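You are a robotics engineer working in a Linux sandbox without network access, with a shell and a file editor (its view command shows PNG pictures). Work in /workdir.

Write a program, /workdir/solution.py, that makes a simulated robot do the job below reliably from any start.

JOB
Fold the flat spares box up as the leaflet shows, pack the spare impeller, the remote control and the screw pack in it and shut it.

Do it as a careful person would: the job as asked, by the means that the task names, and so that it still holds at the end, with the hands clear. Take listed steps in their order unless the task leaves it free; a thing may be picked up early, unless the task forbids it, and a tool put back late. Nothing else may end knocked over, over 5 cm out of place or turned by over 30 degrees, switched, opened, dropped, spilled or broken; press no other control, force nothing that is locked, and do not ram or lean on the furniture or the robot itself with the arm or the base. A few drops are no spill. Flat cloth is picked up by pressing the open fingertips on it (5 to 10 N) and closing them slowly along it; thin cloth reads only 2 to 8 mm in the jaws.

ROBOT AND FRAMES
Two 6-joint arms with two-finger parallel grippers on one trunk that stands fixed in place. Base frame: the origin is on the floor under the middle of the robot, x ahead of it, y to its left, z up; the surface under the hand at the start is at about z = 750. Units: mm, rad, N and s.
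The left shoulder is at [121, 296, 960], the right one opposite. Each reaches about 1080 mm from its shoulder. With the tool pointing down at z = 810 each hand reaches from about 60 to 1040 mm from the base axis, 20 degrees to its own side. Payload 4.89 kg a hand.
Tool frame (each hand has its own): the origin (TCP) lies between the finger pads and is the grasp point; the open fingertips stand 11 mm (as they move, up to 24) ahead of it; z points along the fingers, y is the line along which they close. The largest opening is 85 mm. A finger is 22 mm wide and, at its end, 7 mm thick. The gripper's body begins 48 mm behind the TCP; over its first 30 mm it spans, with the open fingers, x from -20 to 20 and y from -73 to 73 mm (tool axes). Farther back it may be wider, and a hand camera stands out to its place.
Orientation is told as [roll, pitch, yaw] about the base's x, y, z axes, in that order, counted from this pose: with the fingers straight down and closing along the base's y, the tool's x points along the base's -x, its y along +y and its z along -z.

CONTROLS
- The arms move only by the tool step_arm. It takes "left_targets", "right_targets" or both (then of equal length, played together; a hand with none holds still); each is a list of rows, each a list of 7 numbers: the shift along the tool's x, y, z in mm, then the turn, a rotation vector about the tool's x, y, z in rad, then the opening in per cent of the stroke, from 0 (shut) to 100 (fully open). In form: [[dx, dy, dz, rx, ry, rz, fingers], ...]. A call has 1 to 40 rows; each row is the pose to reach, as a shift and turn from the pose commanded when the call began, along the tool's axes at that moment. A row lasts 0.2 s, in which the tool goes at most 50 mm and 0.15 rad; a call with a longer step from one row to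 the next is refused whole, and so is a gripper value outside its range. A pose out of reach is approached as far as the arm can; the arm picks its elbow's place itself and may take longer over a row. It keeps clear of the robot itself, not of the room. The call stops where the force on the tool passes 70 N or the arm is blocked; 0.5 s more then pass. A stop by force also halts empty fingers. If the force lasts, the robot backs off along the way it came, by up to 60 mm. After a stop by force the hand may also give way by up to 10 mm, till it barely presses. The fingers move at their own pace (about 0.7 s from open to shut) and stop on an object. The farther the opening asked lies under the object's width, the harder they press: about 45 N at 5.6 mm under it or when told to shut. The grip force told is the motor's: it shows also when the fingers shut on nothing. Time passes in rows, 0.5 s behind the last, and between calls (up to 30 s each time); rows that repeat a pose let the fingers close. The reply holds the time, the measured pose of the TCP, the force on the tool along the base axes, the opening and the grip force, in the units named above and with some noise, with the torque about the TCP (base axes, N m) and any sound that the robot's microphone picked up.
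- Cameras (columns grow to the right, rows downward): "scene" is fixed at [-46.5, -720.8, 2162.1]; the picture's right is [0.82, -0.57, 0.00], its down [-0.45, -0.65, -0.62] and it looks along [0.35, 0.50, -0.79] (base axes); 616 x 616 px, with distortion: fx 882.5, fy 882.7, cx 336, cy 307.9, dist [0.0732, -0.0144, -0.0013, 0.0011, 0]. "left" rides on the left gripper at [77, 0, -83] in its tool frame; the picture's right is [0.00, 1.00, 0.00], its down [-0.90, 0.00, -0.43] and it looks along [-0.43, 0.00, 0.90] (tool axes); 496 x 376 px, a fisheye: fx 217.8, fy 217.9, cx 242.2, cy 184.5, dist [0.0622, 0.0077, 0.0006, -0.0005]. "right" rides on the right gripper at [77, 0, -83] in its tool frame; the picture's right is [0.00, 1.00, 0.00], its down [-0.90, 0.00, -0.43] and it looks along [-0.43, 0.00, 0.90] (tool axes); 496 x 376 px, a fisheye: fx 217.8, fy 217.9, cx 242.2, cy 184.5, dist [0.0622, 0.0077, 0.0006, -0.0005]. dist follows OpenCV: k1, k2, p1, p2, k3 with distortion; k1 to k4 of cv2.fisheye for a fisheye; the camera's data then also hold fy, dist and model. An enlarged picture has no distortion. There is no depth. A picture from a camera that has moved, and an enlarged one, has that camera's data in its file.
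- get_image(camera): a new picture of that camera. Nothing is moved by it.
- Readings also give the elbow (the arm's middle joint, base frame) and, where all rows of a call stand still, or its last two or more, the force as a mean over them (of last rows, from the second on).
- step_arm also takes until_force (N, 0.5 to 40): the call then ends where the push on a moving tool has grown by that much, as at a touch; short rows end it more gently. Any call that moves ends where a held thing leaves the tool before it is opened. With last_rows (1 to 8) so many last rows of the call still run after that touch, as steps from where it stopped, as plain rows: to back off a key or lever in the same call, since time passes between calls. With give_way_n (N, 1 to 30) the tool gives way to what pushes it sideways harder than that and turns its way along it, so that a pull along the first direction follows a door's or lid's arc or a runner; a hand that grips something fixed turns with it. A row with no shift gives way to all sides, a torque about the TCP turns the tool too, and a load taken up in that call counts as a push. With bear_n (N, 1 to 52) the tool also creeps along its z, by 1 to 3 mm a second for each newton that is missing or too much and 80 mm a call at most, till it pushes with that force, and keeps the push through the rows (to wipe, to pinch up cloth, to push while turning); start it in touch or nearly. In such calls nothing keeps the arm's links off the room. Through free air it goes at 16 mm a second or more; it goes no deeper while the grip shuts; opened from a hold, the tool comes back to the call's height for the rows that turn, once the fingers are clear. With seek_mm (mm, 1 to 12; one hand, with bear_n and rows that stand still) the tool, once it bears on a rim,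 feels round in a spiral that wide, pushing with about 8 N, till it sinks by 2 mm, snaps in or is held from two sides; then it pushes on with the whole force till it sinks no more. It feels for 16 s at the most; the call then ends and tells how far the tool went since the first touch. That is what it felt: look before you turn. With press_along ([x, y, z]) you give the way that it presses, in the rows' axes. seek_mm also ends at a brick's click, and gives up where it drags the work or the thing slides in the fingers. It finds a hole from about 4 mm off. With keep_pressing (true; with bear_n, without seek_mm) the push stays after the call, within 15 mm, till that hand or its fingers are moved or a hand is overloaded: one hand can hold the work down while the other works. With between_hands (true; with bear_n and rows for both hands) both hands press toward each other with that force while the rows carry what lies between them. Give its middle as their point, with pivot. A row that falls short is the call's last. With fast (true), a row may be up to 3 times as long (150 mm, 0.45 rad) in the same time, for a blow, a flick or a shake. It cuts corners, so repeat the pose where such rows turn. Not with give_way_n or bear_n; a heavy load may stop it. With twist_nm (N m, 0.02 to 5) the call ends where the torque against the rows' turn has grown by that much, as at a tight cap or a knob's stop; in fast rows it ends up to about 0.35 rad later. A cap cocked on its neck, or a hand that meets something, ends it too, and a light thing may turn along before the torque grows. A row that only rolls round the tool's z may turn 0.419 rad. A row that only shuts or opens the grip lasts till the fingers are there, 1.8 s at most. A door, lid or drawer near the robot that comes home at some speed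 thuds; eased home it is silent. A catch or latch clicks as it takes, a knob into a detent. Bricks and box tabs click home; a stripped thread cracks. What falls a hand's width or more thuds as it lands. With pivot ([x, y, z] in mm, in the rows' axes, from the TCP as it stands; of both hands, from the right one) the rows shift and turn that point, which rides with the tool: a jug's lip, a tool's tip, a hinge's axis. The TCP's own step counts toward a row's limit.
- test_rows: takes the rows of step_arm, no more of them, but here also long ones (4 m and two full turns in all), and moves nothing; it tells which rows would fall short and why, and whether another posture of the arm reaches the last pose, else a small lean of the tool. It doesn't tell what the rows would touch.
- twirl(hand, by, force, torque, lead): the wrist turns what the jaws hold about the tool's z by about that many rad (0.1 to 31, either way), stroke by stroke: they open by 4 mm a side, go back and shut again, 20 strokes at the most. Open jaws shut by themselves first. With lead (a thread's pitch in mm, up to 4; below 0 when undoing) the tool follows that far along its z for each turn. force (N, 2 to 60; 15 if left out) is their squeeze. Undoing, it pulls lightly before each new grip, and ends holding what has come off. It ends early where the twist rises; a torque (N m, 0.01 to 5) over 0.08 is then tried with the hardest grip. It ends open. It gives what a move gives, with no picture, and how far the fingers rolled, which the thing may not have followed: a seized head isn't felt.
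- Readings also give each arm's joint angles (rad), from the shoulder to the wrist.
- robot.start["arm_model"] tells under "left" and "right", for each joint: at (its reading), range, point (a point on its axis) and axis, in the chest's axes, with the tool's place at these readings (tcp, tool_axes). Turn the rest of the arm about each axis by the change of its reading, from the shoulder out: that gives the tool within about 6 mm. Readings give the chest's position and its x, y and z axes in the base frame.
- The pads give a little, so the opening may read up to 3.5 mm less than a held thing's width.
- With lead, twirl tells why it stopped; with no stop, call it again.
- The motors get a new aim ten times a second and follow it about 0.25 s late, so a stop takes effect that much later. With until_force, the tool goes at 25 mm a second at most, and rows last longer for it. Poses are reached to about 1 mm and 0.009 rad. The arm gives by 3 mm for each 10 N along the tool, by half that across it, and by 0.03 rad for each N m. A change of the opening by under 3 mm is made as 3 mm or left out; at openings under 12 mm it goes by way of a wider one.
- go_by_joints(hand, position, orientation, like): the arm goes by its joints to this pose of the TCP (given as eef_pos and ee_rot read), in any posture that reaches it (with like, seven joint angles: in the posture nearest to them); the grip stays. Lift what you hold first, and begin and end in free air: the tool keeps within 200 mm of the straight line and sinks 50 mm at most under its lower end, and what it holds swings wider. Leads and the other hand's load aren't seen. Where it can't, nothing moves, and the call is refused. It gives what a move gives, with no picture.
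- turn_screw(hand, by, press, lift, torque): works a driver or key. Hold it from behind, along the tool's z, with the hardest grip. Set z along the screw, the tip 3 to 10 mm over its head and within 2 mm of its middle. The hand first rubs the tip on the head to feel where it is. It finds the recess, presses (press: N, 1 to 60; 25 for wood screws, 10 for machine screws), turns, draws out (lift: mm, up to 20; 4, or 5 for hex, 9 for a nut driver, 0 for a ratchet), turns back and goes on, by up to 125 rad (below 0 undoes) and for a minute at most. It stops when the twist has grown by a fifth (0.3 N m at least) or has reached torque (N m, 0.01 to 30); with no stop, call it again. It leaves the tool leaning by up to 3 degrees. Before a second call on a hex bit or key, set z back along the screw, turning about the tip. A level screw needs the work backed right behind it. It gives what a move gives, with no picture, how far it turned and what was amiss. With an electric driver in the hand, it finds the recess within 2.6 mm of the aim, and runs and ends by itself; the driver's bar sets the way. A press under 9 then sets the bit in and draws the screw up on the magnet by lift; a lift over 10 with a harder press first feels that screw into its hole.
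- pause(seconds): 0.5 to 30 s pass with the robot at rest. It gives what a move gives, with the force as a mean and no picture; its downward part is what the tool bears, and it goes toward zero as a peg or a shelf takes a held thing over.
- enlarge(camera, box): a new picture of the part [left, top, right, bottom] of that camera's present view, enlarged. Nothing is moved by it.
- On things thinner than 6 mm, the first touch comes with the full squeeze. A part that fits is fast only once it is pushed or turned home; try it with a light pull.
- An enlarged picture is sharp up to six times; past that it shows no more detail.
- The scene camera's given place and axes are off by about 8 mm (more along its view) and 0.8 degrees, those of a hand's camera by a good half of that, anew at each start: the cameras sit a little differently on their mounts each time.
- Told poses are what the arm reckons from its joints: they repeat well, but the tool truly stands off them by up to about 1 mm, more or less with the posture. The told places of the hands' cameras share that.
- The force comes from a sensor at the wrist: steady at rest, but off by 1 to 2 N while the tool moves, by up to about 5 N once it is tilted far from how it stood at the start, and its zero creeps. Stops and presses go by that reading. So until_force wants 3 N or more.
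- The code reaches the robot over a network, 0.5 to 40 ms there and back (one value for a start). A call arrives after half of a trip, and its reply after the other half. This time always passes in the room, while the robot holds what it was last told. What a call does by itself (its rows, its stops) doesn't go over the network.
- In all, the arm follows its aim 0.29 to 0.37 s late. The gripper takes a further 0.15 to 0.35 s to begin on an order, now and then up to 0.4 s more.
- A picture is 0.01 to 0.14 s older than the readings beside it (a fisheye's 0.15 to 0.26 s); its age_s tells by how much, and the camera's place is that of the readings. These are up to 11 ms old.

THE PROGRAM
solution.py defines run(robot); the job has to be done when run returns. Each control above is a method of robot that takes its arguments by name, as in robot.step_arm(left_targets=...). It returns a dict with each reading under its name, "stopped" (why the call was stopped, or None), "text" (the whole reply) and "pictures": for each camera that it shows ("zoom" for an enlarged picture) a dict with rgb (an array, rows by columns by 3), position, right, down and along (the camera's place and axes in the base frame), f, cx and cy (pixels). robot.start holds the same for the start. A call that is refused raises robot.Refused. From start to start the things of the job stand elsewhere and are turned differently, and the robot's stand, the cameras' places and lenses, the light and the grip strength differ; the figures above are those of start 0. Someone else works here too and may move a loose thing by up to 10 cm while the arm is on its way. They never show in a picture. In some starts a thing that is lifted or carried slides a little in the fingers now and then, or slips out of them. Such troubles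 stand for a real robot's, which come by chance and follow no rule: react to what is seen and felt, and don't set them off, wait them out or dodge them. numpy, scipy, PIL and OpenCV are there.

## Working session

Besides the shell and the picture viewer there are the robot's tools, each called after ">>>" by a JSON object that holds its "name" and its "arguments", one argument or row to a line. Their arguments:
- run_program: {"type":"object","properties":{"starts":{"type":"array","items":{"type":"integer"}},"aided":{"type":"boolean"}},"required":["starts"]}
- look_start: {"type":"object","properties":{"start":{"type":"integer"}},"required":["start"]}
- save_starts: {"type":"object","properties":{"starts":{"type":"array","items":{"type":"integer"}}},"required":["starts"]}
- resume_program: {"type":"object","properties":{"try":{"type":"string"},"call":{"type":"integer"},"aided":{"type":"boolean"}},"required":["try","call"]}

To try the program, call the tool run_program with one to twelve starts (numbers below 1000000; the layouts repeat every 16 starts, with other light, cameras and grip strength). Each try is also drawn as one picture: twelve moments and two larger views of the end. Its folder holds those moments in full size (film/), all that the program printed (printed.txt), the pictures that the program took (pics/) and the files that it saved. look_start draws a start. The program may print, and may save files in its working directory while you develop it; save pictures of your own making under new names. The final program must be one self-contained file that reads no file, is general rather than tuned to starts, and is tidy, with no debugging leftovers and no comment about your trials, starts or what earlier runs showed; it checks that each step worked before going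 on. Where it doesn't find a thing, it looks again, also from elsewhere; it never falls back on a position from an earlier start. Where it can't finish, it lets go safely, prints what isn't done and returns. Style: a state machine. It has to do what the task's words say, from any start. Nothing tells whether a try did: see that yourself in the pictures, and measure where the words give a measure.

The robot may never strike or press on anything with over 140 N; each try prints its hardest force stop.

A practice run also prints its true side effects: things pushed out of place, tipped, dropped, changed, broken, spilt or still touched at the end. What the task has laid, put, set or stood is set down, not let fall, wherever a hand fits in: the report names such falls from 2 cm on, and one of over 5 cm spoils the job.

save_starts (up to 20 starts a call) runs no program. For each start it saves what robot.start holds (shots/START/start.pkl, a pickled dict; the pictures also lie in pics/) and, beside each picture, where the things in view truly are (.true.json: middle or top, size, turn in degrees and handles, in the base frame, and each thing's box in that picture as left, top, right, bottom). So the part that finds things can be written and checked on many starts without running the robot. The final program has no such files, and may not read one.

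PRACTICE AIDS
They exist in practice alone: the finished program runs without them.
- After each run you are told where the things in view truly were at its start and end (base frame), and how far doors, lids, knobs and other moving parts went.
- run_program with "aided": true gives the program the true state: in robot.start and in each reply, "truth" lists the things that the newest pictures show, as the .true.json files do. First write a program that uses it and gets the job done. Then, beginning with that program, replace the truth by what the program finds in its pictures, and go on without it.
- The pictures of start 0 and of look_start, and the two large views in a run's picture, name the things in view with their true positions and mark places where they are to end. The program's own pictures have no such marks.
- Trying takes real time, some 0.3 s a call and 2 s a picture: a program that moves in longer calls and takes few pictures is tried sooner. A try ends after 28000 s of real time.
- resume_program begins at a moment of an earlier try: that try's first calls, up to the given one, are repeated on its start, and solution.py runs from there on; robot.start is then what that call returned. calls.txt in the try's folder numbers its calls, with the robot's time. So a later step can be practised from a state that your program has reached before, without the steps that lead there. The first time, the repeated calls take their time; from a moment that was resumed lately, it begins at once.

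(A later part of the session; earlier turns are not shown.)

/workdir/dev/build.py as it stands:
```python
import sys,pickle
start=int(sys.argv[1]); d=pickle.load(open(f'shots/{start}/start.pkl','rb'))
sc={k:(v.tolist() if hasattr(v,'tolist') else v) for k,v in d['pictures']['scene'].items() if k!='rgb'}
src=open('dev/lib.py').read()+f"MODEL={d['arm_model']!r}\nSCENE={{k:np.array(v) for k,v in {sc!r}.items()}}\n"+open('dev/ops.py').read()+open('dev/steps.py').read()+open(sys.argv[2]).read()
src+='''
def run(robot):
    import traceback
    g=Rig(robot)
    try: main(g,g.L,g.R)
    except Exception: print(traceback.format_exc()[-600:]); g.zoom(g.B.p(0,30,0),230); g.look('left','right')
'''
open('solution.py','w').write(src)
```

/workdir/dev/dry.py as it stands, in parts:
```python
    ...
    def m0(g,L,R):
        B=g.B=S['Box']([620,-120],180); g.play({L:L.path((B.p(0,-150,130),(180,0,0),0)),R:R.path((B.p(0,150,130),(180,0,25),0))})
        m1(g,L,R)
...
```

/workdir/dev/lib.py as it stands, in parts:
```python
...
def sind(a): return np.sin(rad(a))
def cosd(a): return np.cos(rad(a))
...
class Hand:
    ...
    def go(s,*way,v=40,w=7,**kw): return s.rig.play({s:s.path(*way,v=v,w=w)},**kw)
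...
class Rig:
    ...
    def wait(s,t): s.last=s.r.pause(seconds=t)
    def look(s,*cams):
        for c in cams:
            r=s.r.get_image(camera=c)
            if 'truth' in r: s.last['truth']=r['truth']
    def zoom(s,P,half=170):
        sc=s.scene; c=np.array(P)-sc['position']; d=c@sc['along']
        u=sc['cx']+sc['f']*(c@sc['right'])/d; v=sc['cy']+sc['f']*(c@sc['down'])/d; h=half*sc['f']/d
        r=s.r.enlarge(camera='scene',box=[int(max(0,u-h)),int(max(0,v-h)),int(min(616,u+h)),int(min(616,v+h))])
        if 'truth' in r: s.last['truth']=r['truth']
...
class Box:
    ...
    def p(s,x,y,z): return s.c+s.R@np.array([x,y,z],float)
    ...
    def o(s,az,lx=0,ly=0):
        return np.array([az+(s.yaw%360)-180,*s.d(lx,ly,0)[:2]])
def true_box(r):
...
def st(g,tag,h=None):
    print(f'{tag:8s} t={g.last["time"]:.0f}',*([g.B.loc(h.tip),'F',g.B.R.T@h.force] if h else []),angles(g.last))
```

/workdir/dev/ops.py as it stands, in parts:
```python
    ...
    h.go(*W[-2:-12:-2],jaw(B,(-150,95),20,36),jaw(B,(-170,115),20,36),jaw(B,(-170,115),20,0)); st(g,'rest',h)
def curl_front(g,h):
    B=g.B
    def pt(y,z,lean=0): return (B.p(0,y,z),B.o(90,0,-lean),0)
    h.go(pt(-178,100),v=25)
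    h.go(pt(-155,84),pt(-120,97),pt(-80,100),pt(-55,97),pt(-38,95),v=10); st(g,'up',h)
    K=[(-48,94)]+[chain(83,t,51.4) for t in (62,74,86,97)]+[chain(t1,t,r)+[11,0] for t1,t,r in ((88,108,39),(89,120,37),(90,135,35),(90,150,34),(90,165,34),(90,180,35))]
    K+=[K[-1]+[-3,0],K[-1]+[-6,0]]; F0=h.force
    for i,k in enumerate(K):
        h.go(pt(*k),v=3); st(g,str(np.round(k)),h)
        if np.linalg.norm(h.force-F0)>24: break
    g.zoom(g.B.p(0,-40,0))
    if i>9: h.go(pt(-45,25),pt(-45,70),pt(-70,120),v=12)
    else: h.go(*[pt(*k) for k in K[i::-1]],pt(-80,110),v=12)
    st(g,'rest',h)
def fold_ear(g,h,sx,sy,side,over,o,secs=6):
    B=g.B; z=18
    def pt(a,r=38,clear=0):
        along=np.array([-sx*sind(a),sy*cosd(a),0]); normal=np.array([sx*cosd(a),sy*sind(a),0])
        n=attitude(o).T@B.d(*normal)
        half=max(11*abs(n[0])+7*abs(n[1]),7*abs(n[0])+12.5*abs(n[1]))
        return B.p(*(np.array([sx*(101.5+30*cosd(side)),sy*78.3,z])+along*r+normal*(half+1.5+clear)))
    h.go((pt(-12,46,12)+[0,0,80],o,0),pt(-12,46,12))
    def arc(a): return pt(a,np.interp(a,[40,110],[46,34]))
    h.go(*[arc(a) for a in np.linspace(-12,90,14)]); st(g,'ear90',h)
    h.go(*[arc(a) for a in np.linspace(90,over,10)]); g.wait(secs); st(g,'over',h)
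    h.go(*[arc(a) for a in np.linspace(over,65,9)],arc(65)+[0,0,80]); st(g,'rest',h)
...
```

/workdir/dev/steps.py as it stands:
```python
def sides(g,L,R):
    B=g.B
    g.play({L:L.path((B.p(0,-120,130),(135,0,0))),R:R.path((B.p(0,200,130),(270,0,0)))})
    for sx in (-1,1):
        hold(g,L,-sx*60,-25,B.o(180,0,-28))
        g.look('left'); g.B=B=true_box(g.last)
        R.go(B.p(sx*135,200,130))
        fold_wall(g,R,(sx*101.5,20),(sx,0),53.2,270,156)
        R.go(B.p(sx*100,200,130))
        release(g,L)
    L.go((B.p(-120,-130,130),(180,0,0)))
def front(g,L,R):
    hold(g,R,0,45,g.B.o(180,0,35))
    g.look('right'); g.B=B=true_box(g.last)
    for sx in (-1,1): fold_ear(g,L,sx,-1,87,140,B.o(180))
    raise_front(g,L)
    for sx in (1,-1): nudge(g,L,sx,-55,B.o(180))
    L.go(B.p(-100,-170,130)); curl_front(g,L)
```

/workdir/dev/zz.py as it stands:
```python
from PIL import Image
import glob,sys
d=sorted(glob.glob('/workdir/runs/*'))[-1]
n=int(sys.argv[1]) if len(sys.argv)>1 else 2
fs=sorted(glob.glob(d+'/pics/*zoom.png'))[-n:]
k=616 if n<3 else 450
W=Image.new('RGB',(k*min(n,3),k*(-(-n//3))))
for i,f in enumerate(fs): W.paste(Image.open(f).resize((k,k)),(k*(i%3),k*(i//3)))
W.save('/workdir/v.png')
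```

>>> {"name": "resume_program", "arguments": {
  "try": "024_start3",
  "call": 53,
  "aided": true
}}

```text
start 3: the program ran to its end; ended at 223 s after 56 calls; force stops 0; side effects: kit box is still touched; picture: runs/026_start3/film.png
truly, at the start (base frame, mm): flat spares box middle [619.0, 110.0, 751.0], turned 156.0 degrees; spare impeller middle [980.0, 269.0, 760.0], turned -56.0 degrees; flat spares box inside top [618.0, 108.0, 753.0], turned 156.0 degrees; remote control middle [641.0, 405.0, 758.0], turned -117.0 degrees; screw pack middle [742.0, 425.0, 760.0], turned 108.0 degrees; flat spares box right front ear middle [545.0, 260.0, 751.0], turned to -0.0 degrees (shut 90.0, open 0.0); flat spares box lid middle [533.0, -83.0, 751.0], turned to 0.0 degrees (shut 90.0, open 0.0); flat spares box back wall middle [575.0, 11.0, 751.0], turned to -0.0 degrees (shut 90.0, open 0.0); flat spares box left lid wing middle [639.0, -134.0, 751.0], turned to 0.0 degrees (shut 90.0, open 0.0); flat spares box right lid wing middle [425.0, -39.0, 751.0], turned to 0.0 degrees (shut 90.0, open 0.0); flat spares box left back ear middle [692.0, -40.0, 751.0], turned to 0.0 degrees (shut 90.0, open 0.0); flat spares box lid flap middle [493.0, -173.0, 751.0], turned to 0.0 degrees (shut 90.0, open 0.0); flat spares box right back ear middle [458.0, 64.0, 751.0], turned to 0.0 degrees (shut 90.0, open 0.0); flat spares box inner wall middle [687.0, 263.0, 751.0], turned to -0.0 degrees (shut 90.0, open 0.0); flat spares box wall top middle [675.0, 236.0, 751.0], turned to -0.0 degrees (shut 90.0, open 0.0); flat spares box front wall middle [663.0, 209.0, 751.0], turned to -0.0 degrees (shut 90.0, open 0.0)
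truly, at the end (base frame, mm): flat spares box middle [620.0, -118.0, 751.0], turned -179.0 degrees; spare impeller middle [980.0, 269.0, 760.0], turned -56.0 degrees; flat spares box inside top [620.0, -119.0, 753.0], turned -179.0 degrees; remote control middle [641.0, 405.0, 758.0], turned -117.0 degrees; screw pack middle [742.0, 425.0, 760.0], turned 108.0 degrees; flat spares box back wall middle [622.0, -226.0, 751.0], turned to 0.0 degrees (shut 90.0, open 0.0); flat spares box inner wall middle [617.0, -24.0, 813.0], turned to 71.7 degrees (shut 90.0, open 0.0); flat spares box wall top middle [617.0, -2.0, 796.0], turned to 25.0 degrees (shut 90.0, open 0.0); flat spares box right side middle [516.0, -120.0, 778.0], turned to 86.6 degrees (shut 90.0, open 0.0); flat spares box left side middle [723.0, -115.0, 778.0], turned to 86.5 degrees (shut 90.0, open 0.0); flat spares box right back ear middle [513.0, -227.0, 778.0], turned to -12.6 degrees (shut 90.0, open 0.0); flat spares box left back ear middle [732.0, -222.0, 778.0], turned to -12.5 degrees (shut 90.0, open 0.0); flat spares box front wall middle [617.0, -19.0, 772.0], turned to 51.5 degrees (shut 90.0, open 0.0); flat spares box left front ear middle [691.0, -35.0, 780.0], turned to 84.6 degrees (shut 90.0, open 0.0); flat spares box right front ear middle [544.0, -39.0, 780.0], turned to 84.6 degrees (shut 90.0, open 0.0); flat spares box lid middle [625.0, -329.0, 752.0], turned to -0.0 degrees (shut 90.0, open 0.0)
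truly, parts that move: flat spares box right front ear turns from 90 (shut) to 0 (open) degrees: -0 at the start, -12.6 to 137.7 on the way, 84.6 at the end; flat spares box lid turns from 90 (shut) to 0 (open) degrees: 0 at the start, 0 to 0 on the way, -0 at the end; flat spares box back wall turns from 90 (shut) to 0 (open) degrees: -0 at the start, -0 to -0 on the way, 0 at the end; flat spares box left lid wing turns from 90 (shut) to 0 (open) degrees: 0 at the start, 0 to 0 on the way, 0 at the end; flat spares box right lid wing turns from 90 (shut) to 0 (open) degrees: 0 at the start, 0 to 0 on the way, 0 at the end; flat spares box left back ear turns from 90 (shut) to 0 (open) degrees: 0 at the start, -12.6 to 0 on the way, -12.5 at the end; flat spares box lid flap turns from 90 (shut) to 0 (open) degrees: 0 at the start, 0 to 0 on the way, 0 at the end; flat spares box right back ear turns from 90 (shut) to 0 (open) degrees: 0 at the start, -12.6 to 0 on the way, -12.6 at the end
```

```bash
cd /workdir; d=$(ls -d runs/* | tail -1); grep -v -E '^(set|45|crack|z0|under)' $d/log.txt | sed 's/box(.*//; s/[lr]be=[-0-9]* //g' ; python3 dev/zz.py
```

```text
ear90    t=123 [-65.2 -93.1  18.4] F [-0.6 -0.8  0.1] lfe=89 ls=92 rfe=-13 rs=86 
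over     t=133 [-70.4 -61.9  17.5] F [ 0.5 -0.4  0.1] lfe=138 ls=83 rfe=-13 rs=86 
rest     t=136 [ -71.8 -110.7   97.4] F [-0.3  0.2 -0.7] lfe=82 ls=81 rs=86 
ear90    t=141 [ 65.  -92.6  17.5] F [ 0.4 -1.   0.2] lfe=82 ls=81 rfe=90 rs=92 
over     t=150 [ 69.5 -62.5  17.3] F [-0.8 -0.3  0.2] lfe=82 ls=81 rfe=137 rs=84 
rest     t=153 [  72.2 -110.8   96.8] F [-0.3  0.3 -0.5] lfe=82 ls=81 rfe=80 rs=83 
raised   t=177 [ -1.  -43.8 103.5] F [ 1.2 -0.6  0.5] fw=88 iw=22 lfe=89 ls=81 rfe=89 rs=81 wt=11 
rest     t=180 [  -0.6 -169.8  115.3] F [ 1.5  1.  -1.1] fw=46 iw=13 lfe=82 ls=81 rfe=80 rs=81 wt=4 
nudge    t=184 [112.3 -54.2  44. ] F [ 0.6  0.1 -0.3] fw=45 iw=13 lfe=82 ls=81 rfe=88 rs=92 wt=4 
rest     t=187 [129.4 -54.8 130.4] F [ 0.1  0.5 -0.2] fw=45 iw=13 lfe=82 ls=81 rfe=83 rs=86 wt=4 
nudge    t=191 [-114.7  -54.4   43.7] F [-1.3  0.3 -0.3] fw=45 iw=13 lfe=87 ls=90 rfe=83 rs=86 wt=4 
rest     t=195 [-130.9  -55.   130.5] F [ 0.   0.2 -0.2] fw=45 iw=13 lfe=83 ls=86 rfe=83 rs=86 wt=4 
up       t=203 [ -0.8 -37.9  95.5] F [-0.4 -1.6  3. ] fw=91 iw=30 lfe=91 ls=84 rfe=91 rs=84 wt=17 
[-48  94] t=204 [ -0.9 -46.4  96.8] F [0.6 1.4 5.7] fw=84 iw=34 lfe=89 ls=84 rfe=89 rs=84 wt=17 
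[-44.  91.] t=206 [ -0.9 -42.3  93.1] F [1.5 1.3 5.2] fw=85 iw=38 lfe=89 ls=84 rfe=89 rs=84 wt=18 
[-38.  81.] t=207 [ -1.  -35.9  84. ] F [-0.5  0.9  4.4] fw=84 iw=50 lfe=89 ls=84 rfe=89 rs=84 wt=19 
[-34.  71.] t=208 [ -1.  -33.1  72. ] F [1.1 0.6 2.9] fw=83 iw=66 lfe=88 ls=84 rfe=88 rs=84 wt=19 
[-32.  61.] t=210 [ -0.9 -30.9  62.4] F [1.7 1.3 3. ] fw=84 iw=77 lfe=89 ls=84 rfe=89 rs=84 wt=19 
[-29.  49.] t=211 [ -0.8 -28.5  50.6] F [-0.8  0.5  2.8] fw=87 iw=89 lfe=89 ls=84 rfe=89 rs=84 wt=19 
[-33.  41.] t=213 [ -1.2 -31.7  43.3] F [-1.4  0.9  3.2] fw=86 iw=100 lfe=89 ls=84 rfe=89 rs=84 wt=19 
[-39.  34.] t=214 [ -0.9 -35.1  35.3] F [0.4 5.5 2.5] fw=88 iw=114 lfe=89 ls=85 rfe=89 rs=85 wt=17 
[-46.  28.] t=215 [ -0.8 -42.2  28.6] F [-0.6  5.8  1.5] fw=90 iw=127 lfe=90 ls=86 rfe=90 rs=86 wt=17 
[-54.  23.] t=217 [ -0.8 -47.6  24.1] F [-1.6 13.4  0.1] fw=90 iw=127 lfe=90 ls=87 rfe=90 rs=87 wt=27 
[-62.  20.] t=218 [ -0.7 -56.2  19.3] F [-1.7 14.6 -2.2] fw=90 iw=126 lfe=90 ls=87 rfe=90 rs=87 wt=44 
[-65.  20.] t=219 [ -0.6 -60.1  17.8] F [-2.3 13.6 -4.6] fw=91 iw=124 lfe=90 ls=88 rfe=90 rs=88 wt=51 
[-68.  20.] t=220 [ -0.3 -61.2  17.6] F [-2.4 19.3 -4.5] fw=91 iw=123 lfe=90 ls=88 rfe=90 rs=88 wt=54 
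rest     t=223 [ -1.4 -69.4 119.4] F [-0.3  0.5 -0.6] fw=52 iw=72 lfe=85 ls=86 rfe=85 rs=87 wt=25 
```

```bash
cd /workdir; python3 - <<'E'
s=open('dev/ops.py').read()
a=s.index("def curl_front("); b=s.index("def fold_ear(")
s=s[:a]+'''def curl_front(g,h):
    B=g.B
    def pt(y,z,lean=0): return (B.p(0,y,z),B.o(90,0,-lean),0)
    h.go(pt(-178,100),v=25); F0=h.force
    h.go(pt(-155,82),pt(-120,92),pt(-85,95),pt(-64,92),v=10); st(g,'up',h)
    for k in [(-60,84),(-62,75),(-66,65),(-70,57),(-71,52),(-71,48)]:
        h.go(pt(*k),v=3); st(g,str(k),h)
        if np.linalg.norm(h.force-F0)>30: break
    g.wait(3); st(g,'pressed',h)
    h.go(pt(-70,58),pt(-55,59),pt(-38,57),v=4); st(g,'slid',h)
    K=[np.array([-75+11,55.5])+(r*np.array([cosd(a),-sind(a)])+1.5*np.array([sind(a),cosd(a)])) for a,r in ((15,29),(30,31),(45,33),(60,35),(70,36),(80,37),(90,37))]
    K+=[K[-1]+[-3,0],K[-1]+[-6,0]]
    for i,k in enumerate(K):
        h.go(pt(*k),v=3); st(g,str(np.round(k)),h)
        if np.linalg.norm(h.force-F0)>24: break
    g.zoom(g.B.p(0,-40,0))
    h.go(pt(-45,max(25,k[1])),pt(-35,70),pt(-70,120),v=12)
    st(g,'rest',h)
'''+s[b:]
open('dev/ops.py','w').write(s)
E
cat > dev/m5.py <<'E'
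def main(g,L,R):
    g.look('scene','left','right'); g.B=true_box(g.last)
    curl_front(g,L)
    g.zoom(g.B.p(0,0,0)); g.look('right','left')
E
python3 dev/build.py 3 dev/m5.py; python3 dev/dry.py 3 r; awk '$2>193 && $2<204' runs/026_start3/calls.txt
```

```text
   near 10 w3-w3 [('left', array([620., -56., 866.]))]
   near 8 w3-w3 [('left', array([620., -60., 858.]))]
   near 9 w3-w3 [('left', array([620., -58., 849.]))]
   near 13 w3-w3 [('left', array([620., -54., 839.]))]
   near 21 w3-w2 [('left', array([620., -50., 831.]))]
   near -5 w3-w2 [('left', array([620., -82., 831.]))]
Traceback (most recent call last):
  File "<string>", line 302, in run
  File "/workdir/dev/dry.py", line 38, in m0
    m1(g,L,R)
    ~~^^^^^^^
  File "<string>", line 296, in main
  File "<string>", line 250, in curl_front
  File "<string>", line 89, in go
  File "<string>", line 113, in play
  File "<string>", line 109, in guard
RuntimeError: arms

time 18.700000000000003
87 193.2 s step_arm
88 194.6 s step_arm
89 195.8 s step_arm
90 199.1 s step_arm
91 203.1 s step_arm
```

```bash
cd /workdir; sed -i 's/R.path((B.p(0,150,130),(180,0,25),0))/R.path((B.p(0,45,3),B.o(180,0,35),0))/' dev/dry.py; python3 dev/dry.py 3 r
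```

```text
time 34.00000000000001
```

>>> {"name": "resume_program", "arguments": {
  "try": "026_start3",
  "call": 89,
  "aided": true
}}

```text
start 3: the program ran to its end; ended at 230 s after 27 calls; force stops 0; side effects: kit box is still touched; picture: runs/027_start3/film.png
truly, at the start (base frame, mm): flat spares box middle [619.0, 110.0, 751.0], turned 156.0 degrees; spare impeller middle [980.0, 269.0, 760.0], turned -56.0 degrees; flat spares box inside top [618.0, 108.0, 753.0], turned 156.0 degrees; remote control middle [641.0, 405.0, 758.0], turned -117.0 degrees; screw pack middle [742.0, 425.0, 760.0], turned 108.0 degrees; flat spares box right front ear middle [545.0, 260.0, 751.0], turned to -0.0 degrees (shut 90.0, open 0.0); flat spares box lid middle [533.0, -83.0, 751.0], turned to 0.0 degrees (shut 90.0, open 0.0); flat spares box back wall middle [575.0, 11.0, 751.0], turned to -0.0 degrees (shut 90.0, open 0.0); flat spares box left lid wing middle [639.0, -134.0, 751.0], turned to 0.0 degrees (shut 90.0, open 0.0); flat spares box right lid wing middle [425.0, -39.0, 751.0], turned to 0.0 degrees (shut 90.0, open 0.0); flat spares box left back ear middle [692.0, -40.0, 751.0], turned to 0.0 degrees (shut 90.0, open 0.0); flat spares box lid flap middle [493.0, -173.0, 751.0], turned to 0.0 degrees (shut 90.0, open 0.0); flat spares box right back ear middle [458.0, 64.0, 751.0], turned to 0.0 degrees (shut 90.0, open 0.0); flat spares box inner wall middle [687.0, 263.0, 751.0], turned to -0.0 degrees (shut 90.0, open 0.0); flat spares box wall top middle [675.0, 236.0, 751.0], turned to -0.0 degrees (shut 90.0, open 0.0); flat spares box front wall middle [663.0, 209.0, 751.0], turned to -0.0 degrees (shut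 90.0, open 0.0)
truly, at the end (base frame, mm): flat spares box middle [620.0, -118.0, 751.0], turned -179.0 degrees; spare impeller middle [980.0, 269.0, 760.0], turned -56.0 degrees; flat spares box inside top [620.0, -120.0, 753.0], turned -179.0 degrees; remote control middle [641.0, 405.0, 758.0], turned -117.0 degrees; screw pack middle [742.0, 425.0, 760.0], turned 108.0 degrees; flat spares box back wall middle [622.0, -227.0, 751.0], turned to 0.0 degrees (shut 90.0, open 0.0); flat spares box inner wall middle [618.0, -26.0, 813.0], turned to 66.2 degrees (shut 90.0, open 0.0); flat spares box wall top middle [617.0, -4.0, 797.0], turned to 30.8 degrees (shut 90.0, open 0.0); flat spares box right side middle [517.0, -121.0, 778.0], turned to 86.6 degrees (shut 90.0, open 0.0); flat spares box left side middle [723.0, -116.0, 778.0], turned to 86.5 degrees (shut 90.0, open 0.0); flat spares box right back ear middle [513.0, -228.0, 778.0], turned to -12.6 degrees (shut 90.0, open 0.0); flat spares box left back ear middle [732.0, -223.0, 778.0], turned to -12.5 degrees (shut 90.0, open 0.0); flat spares box front wall middle [617.0, -20.0, 773.0], turned to 51.9 degrees (shut 90.0, open 0.0); flat spares box right front ear middle [544.0, -39.0, 780.0], turned to 84.7 degrees (shut 90.0, open 0.0); flat spares box left front ear middle [692.0, -36.0, 780.0], turned to 84.6 degrees (shut 90.0, open 0.0); flat spares box lid middle [625.0, -330.0, 751.0], turned to -0.0 degrees (shut 90.0, open 0.0)
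truly, parts that move: flat spares box right front ear turns from 90 (shut) to 0 (open) degrees: -0 at the start, -12.6 to 137.7 on the way, 84.7 at the end; flat spares box lid turns from 90 (shut) to 0 (open) degrees: 0 at the start, 0 to 0 on the way, -0 at the end; flat spares box back wall turns from 90 (shut) to 0 (open) degrees: -0 at the start, -0 to -0 on the way, 0 at the end; flat spares box left lid wing turns from 90 (shut) to 0 (open) degrees: 0 at the start, 0 to 0 on the way, 0 at the end; flat spares box right lid wing turns from 90 (shut) to 0 (open) degrees: 0 at the start, 0 to 0 on the way, 0 at the end; flat spares box left back ear turns from 90 (shut) to 0 (open) degrees: 0 at the start, -12.6 to 0 on the way, -12.5 at the end; flat spares box lid flap turns from 90 (shut) to 0 (open) degrees: 0 at the start, 0 to 0 on the way, 0 at the end; flat spares box right back ear turns from 90 (shut) to 0 (open) degrees: 0 at the start, -12.6 to 0 on the way, -12.6 at the end
```

```bash
cd /workdir; d=$(ls -d runs/* | tail -1); grep -v -E '^(set|45|crack|z0|under)' $d/log.txt | sed 's/box(.*//; s/[lr]be=[-0-9]* //g' ; python3 dev/zz.py
```

```text
up       t=203 [  0.2 -65.4  91.2] F [ 1.  -3.8  0.9] fw=91 iw=26 lfe=91 ls=84 rfe=91 rs=84 wt=15 
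(-60, 84) t=204 [ -0.2 -59.9  85.5] F [-0.  -0.6  4.6] fw=91 iw=33 lfe=91 ls=84 rfe=91 rs=84 wt=19 
(-62, 75) t=205 [ -0.3 -62.   77.2] F [ 1.1 -0.1  5.7] fw=91 iw=38 lfe=91 ls=84 rfe=91 rs=84 wt=22 
(-66, 65) t=207 [ -0.2 -64.7  68. ] F [-0.3  2.   7.1] fw=90 iw=50 lfe=92 ls=84 rfe=92 rs=84 wt=25 
(-70, 57) t=208 [ -0.1 -68.9  61.5] F [-0.8  1.7  9.1] fw=85 iw=70 lfe=89 ls=84 rfe=89 rs=84 wt=25 
(-71, 52) t=209 [  0.1 -69.6  60.9] F [ 1.6  0.6 18.8] fw=84 iw=70 lfe=89 ls=84 rfe=89 rs=84 wt=27 
(-71, 48) t=210 [ -0.  -69.7  60.2] F [ 3.8 -0.7 26.4] fw=84 iw=68 lfe=89 ls=84 rfe=89 rs=84 wt=32 
pressed  t=214 [ -0.  -70.4  58.5] F [ 2.9 -1.2 21.8] fw=81 iw=56 lfe=88 ls=84 rfe=88 rs=84 wt=52 
slid     t=216 [  0.6 -38.6  57.7] F [-0.1 -1.4  3. ] fw=91 iw=53 lfe=93 ls=84 rfe=93 rs=84 wt=41 
[-36.  49.] t=218 [  0.3 -36.1  50.6] F [-0.1 -0.6  3.6] fw=91 iw=61 lfe=94 ls=84 rfe=94 rs=84 wt=46 
[-36.  41.] t=219 [ -0.  -36.4  43.1] F [0.5 0.5 5.7] fw=91 iw=70 lfe=94 ls=85 rfe=94 rs=85 wt=50 
[-40.  33.] t=220 [  0.1 -38.4  36.4] F [-0.2  1.8  6.7] fw=91 iw=83 lfe=93 ls=85 rfe=93 rs=85 wt=48 
[-45.  26.] t=222 [  0.  -43.3  29.2] F [0.2 3.5 6.5] fw=88 iw=96 lfe=89 ls=86 rfe=89 rs=86 wt=49 
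[-50.  22.] t=223 [  0.3 -47.5  24.9] F [0.7 6.1 5.4] fw=89 iw=104 lfe=89 ls=86 rfe=89 rs=86 wt=50 
[-56.  19.] t=224 [  0.3 -53.3  21.8] F [0.2 7.4 5.8] fw=89 iw=110 lfe=90 ls=87 rfe=90 rs=87 wt=53 
[-62.  18.] t=225 [  0.3 -60.2  19. ] F [0.3 5.5 1.9] fw=90 iw=117 lfe=90 ls=88 rfe=90 rs=88 wt=58 
[-66.  18.] t=226 [  0.2 -62.6  18.6] F [-0.3  8.2  0.4] fw=90 iw=120 lfe=90 ls=88 rfe=90 rs=88 wt=58 
[-68.  18.] t=227 [  0.2 -62.6  18.6] F [-1.4 16.5  0.1] fw=90 iw=120 lfe=90 ls=88 rfe=90 rs=88 wt=58 
rest     t=230 [  0.9 -70.  119. ] F [-0.2  0.3 -0.5] fw=52 iw=66 lfe=85 ls=86 rfe=85 rs=87 wt=31 
```

```bash
cd /workdir; python3 - <<'E'
s=open('dev/ops.py').read()
a=s.index("    for k in [(-60,84),(-62,75)"); b=s.index("    K+=[K[-1]+[-3,0]")
s=s[:a]+'''    h.go(*[pt(*k) for k in [(-63,84),(-66,75),(-71,65),(-76,57),(-76,50)]],v=3); st(g,'top',h)
    for k in [(-70,48),(-65,46),(-61,45),(-57,45),(-50,46)]:
        h.go(pt(*k),None,None,None,v=1.5); st(g,str(k),h)
    K=[np.array([-75+11,54.7])+(r*np.array([cosd(a),-sind(a)])+1.5*np.array([sind(a),cosd(a)])) for a,r in ((35,26),(48,31),(60,35),(70,36),(80,37),(90,37))]
'''+s[b:]
open('dev/ops.py','w').write(s)
E
python3 dev/build.py 3 dev/m5.py; python3 dev/dry.py 3 r
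```

```text
time 34.00000000000001
```

>>> {"name": "resume_program", "arguments": {
  "try": "026_start3",
  "call": 89,
  "aided": true
}}

```text
start 3: the program ran to its end; ended at 228 s after 22 calls; force stops 0; side effects: kit box is still touched; picture: runs/028_start3/film.png
truly, at the start (base frame, mm): flat spares box middle [619.0, 110.0, 751.0], turned 156.0 degrees; spare impeller middle [980.0, 269.0, 760.0], turned -56.0 degrees; flat spares box inside top [618.0, 108.0, 753.0], turned 156.0 degrees; remote control middle [641.0, 405.0, 758.0], turned -117.0 degrees; screw pack middle [742.0, 425.0, 760.0], turned 108.0 degrees; flat spares box right front ear middle [545.0, 260.0, 751.0], turned to -0.0 degrees (shut 90.0, open 0.0); flat spares box lid middle [533.0, -83.0, 751.0], turned to 0.0 degrees (shut 90.0, open 0.0); flat spares box back wall middle [575.0, 11.0, 751.0], turned to -0.0 degrees (shut 90.0, open 0.0); flat spares box left lid wing middle [639.0, -134.0, 751.0], turned to 0.0 degrees (shut 90.0, open 0.0); flat spares box right lid wing middle [425.0, -39.0, 751.0], turned to 0.0 degrees (shut 90.0, open 0.0); flat spares box left back ear middle [692.0, -40.0, 751.0], turned to 0.0 degrees (shut 90.0, open 0.0); flat spares box lid flap middle [493.0, -173.0, 751.0], turned to 0.0 degrees (shut 90.0, open 0.0); flat spares box right back ear middle [458.0, 64.0, 751.0], turned to 0.0 degrees (shut 90.0, open 0.0); flat spares box inner wall middle [687.0, 263.0, 751.0], turned to -0.0 degrees (shut 90.0, open 0.0); flat spares box wall top middle [675.0, 236.0, 751.0], turned to -0.0 degrees (shut 90.0, open 0.0); flat spares box front wall middle [663.0, 209.0, 751.0], turned to -0.0 degrees (shut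 90.0, open 0.0)
truly, at the end (base frame, mm): flat spares box middle [620.0, -118.0, 751.0], turned -179.0 degrees; spare impeller middle [980.0, 269.0, 760.0], turned -56.0 degrees; flat spares box inside top [620.0, -120.0, 753.0], turned -179.0 degrees; remote control middle [641.0, 405.0, 758.0], turned -117.0 degrees; screw pack middle [742.0, 425.0, 760.0], turned 108.0 degrees; flat spares box back wall middle [622.0, -227.0, 751.0], turned to 0.0 degrees (shut 90.0, open 0.0); flat spares box inner wall middle [618.0, -26.0, 817.0], turned to 31.7 degrees (shut 90.0, open 0.0); flat spares box wall top middle [617.0, -5.0, 797.0], turned to 56.1 degrees (shut 90.0, open 0.0); flat spares box right side middle [517.0, -121.0, 778.0], turned to 86.6 degrees (shut 90.0, open 0.0); flat spares box left side middle [723.0, -116.0, 778.0], turned to 86.5 degrees (shut 90.0, open 0.0); flat spares box right back ear middle [513.0, -228.0, 778.0], turned to -12.6 degrees (shut 90.0, open 0.0); flat spares box left back ear middle [732.0, -223.0, 778.0], turned to -12.5 degrees (shut 90.0, open 0.0); flat spares box front wall middle [617.0, -20.0, 773.0], turned to 52.1 degrees (shut 90.0, open 0.0); flat spares box right front ear middle [544.0, -39.0, 780.0], turned to 84.7 degrees (shut 90.0, open 0.0); flat spares box left front ear middle [692.0, -36.0, 780.0], turned to 84.7 degrees (shut 90.0, open 0.0); flat spares box lid middle [625.0, -330.0, 751.0], turned to -0.0 degrees (shut 90.0, open 0.0)
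truly, parts that move: flat spares box right front ear turns from 90 (shut) to 0 (open) degrees: -0 at the start, -0 to 99.9 on the way, 84.7 at the end; flat spares box lid turns from 90 (shut) to 0 (open) degrees: 0 at the start, 0 to 0 on the way, -0 at the end; flat spares box back wall turns from 90 (shut) to 0 (open) degrees: -0 at the start, -0 to -0 on the way, 0 at the end; flat spares box left lid wing turns from 90 (shut) to 0 (open) degrees: 0 at the start, 0 to 0 on the way, 0 at the end; flat spares box right lid wing turns from 90 (shut) to 0 (open) degrees: 0 at the start, 0 to 0 on the way, 0 at the end; flat spares box left back ear turns from 90 (shut) to 0 (open) degrees: 0 at the start, -12.5 to 0 on the way, -12.5 at the end; flat spares box lid flap turns from 90 (shut) to 0 (open) degrees: 0 at the start, 0 to 0 on the way, 0 at the end; flat spares box right back ear turns from 90 (shut) to 0 (open) degrees: 0 at the start, -12.6 to 0 on the way, -12.6 at the end
```

```bash
cd /workdir; d=$(ls -d runs/* | tail -1); grep -v -E '^(set|45|crack|z0|under)' $d/log.txt | sed 's/box(.*//; s/[lr]be=[-0-9]* //g' ; python3 dev/zz.py
```

```text
up       t=203 [  0.4 -65.6  91.2] F [-0.4 -3.8  1. ] fw=91 iw=26 lfe=91 ls=84 rfe=91 rs=84 wt=15 
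top      t=207 [ -0.2 -74.6  58.2] F [ 1.1  0.4 17. ] fw=83 iw=30 lfe=89 ls=85 rfe=89 rs=85 wt=68 
(-70, 48) t=209 [ -0.3 -69.2  57. ] F [ 2.8 -0.4 18.9] fw=88 iw=20 lfe=96 ls=86 rfe=96 rs=86 wt=73 
(-65, 46) t=211 [ -0.2 -66.4  56.8] F [ 4.4 -6.9 23.7] fw=91 iw=17 lfe=100 ls=87 rfe=100 rs=87 wt=74 
(-61, 45) t=213 [ -1.2 -64.1  56.4] F [  2.3 -11.6  24.6] fw=91 iw=16 lfe=100 ls=87 rfe=100 rs=87 wt=75 
(-57, 45) t=215 [ -2.1 -60.2  56. ] F [  1.5 -10.3  24.3] fw=91 iw=16 lfe=100 ls=87 rfe=100 rs=87 wt=76 
(-50, 46) t=217 [ -1.5 -50.5  53.9] F [-0.4 -4.2 15.9] fw=91 iw=28 lfe=99 ls=88 rfe=99 rs=88 wt=74 
[-42.  41.] t=218 [ -0.4 -41.8  42.8] F [-1.   0.9  5.2] fw=90 iw=30 lfe=93 ls=89 rfe=93 rs=89 wt=90 
[-42.  33.] t=220 [ -0.2 -41.4  35.1] F [-0.7  1.4  5.5] fw=90 iw=34 lfe=92 ls=90 rfe=92 rs=90 wt=98 
[-45.  25.] t=221 [  0.7 -43.7  27.8] F [-0.   3.   5.5] fw=90 iw=46 lfe=91 ls=90 rfe=91 rs=90 wt=98 
[-50.  21.] t=222 [  0.3 -48.4  23.7] F [0.8 4.  4. ] fw=90 iw=56 lfe=90 ls=90 rfe=90 rs=90 wt=98 
[-56.  19.] t=223 [  0.2 -51.7  22.9] F [ 0.5 12.2  8.7] fw=89 iw=62 lfe=90 ls=90 rfe=90 rs=90 wt=97 
[-62.  18.] t=224 [  0.4 -52.2  23. ] F [-0.4 27.2  7.2] fw=89 iw=63 lfe=90 ls=90 rfe=90 rs=90 wt=97 
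rest     t=228 [  0.9 -70.6 119.1] F [ 0.   0.7 -0.2] fw=52 iw=32 lfe=85 ls=86 rfe=85 rs=87 wt=56 
```

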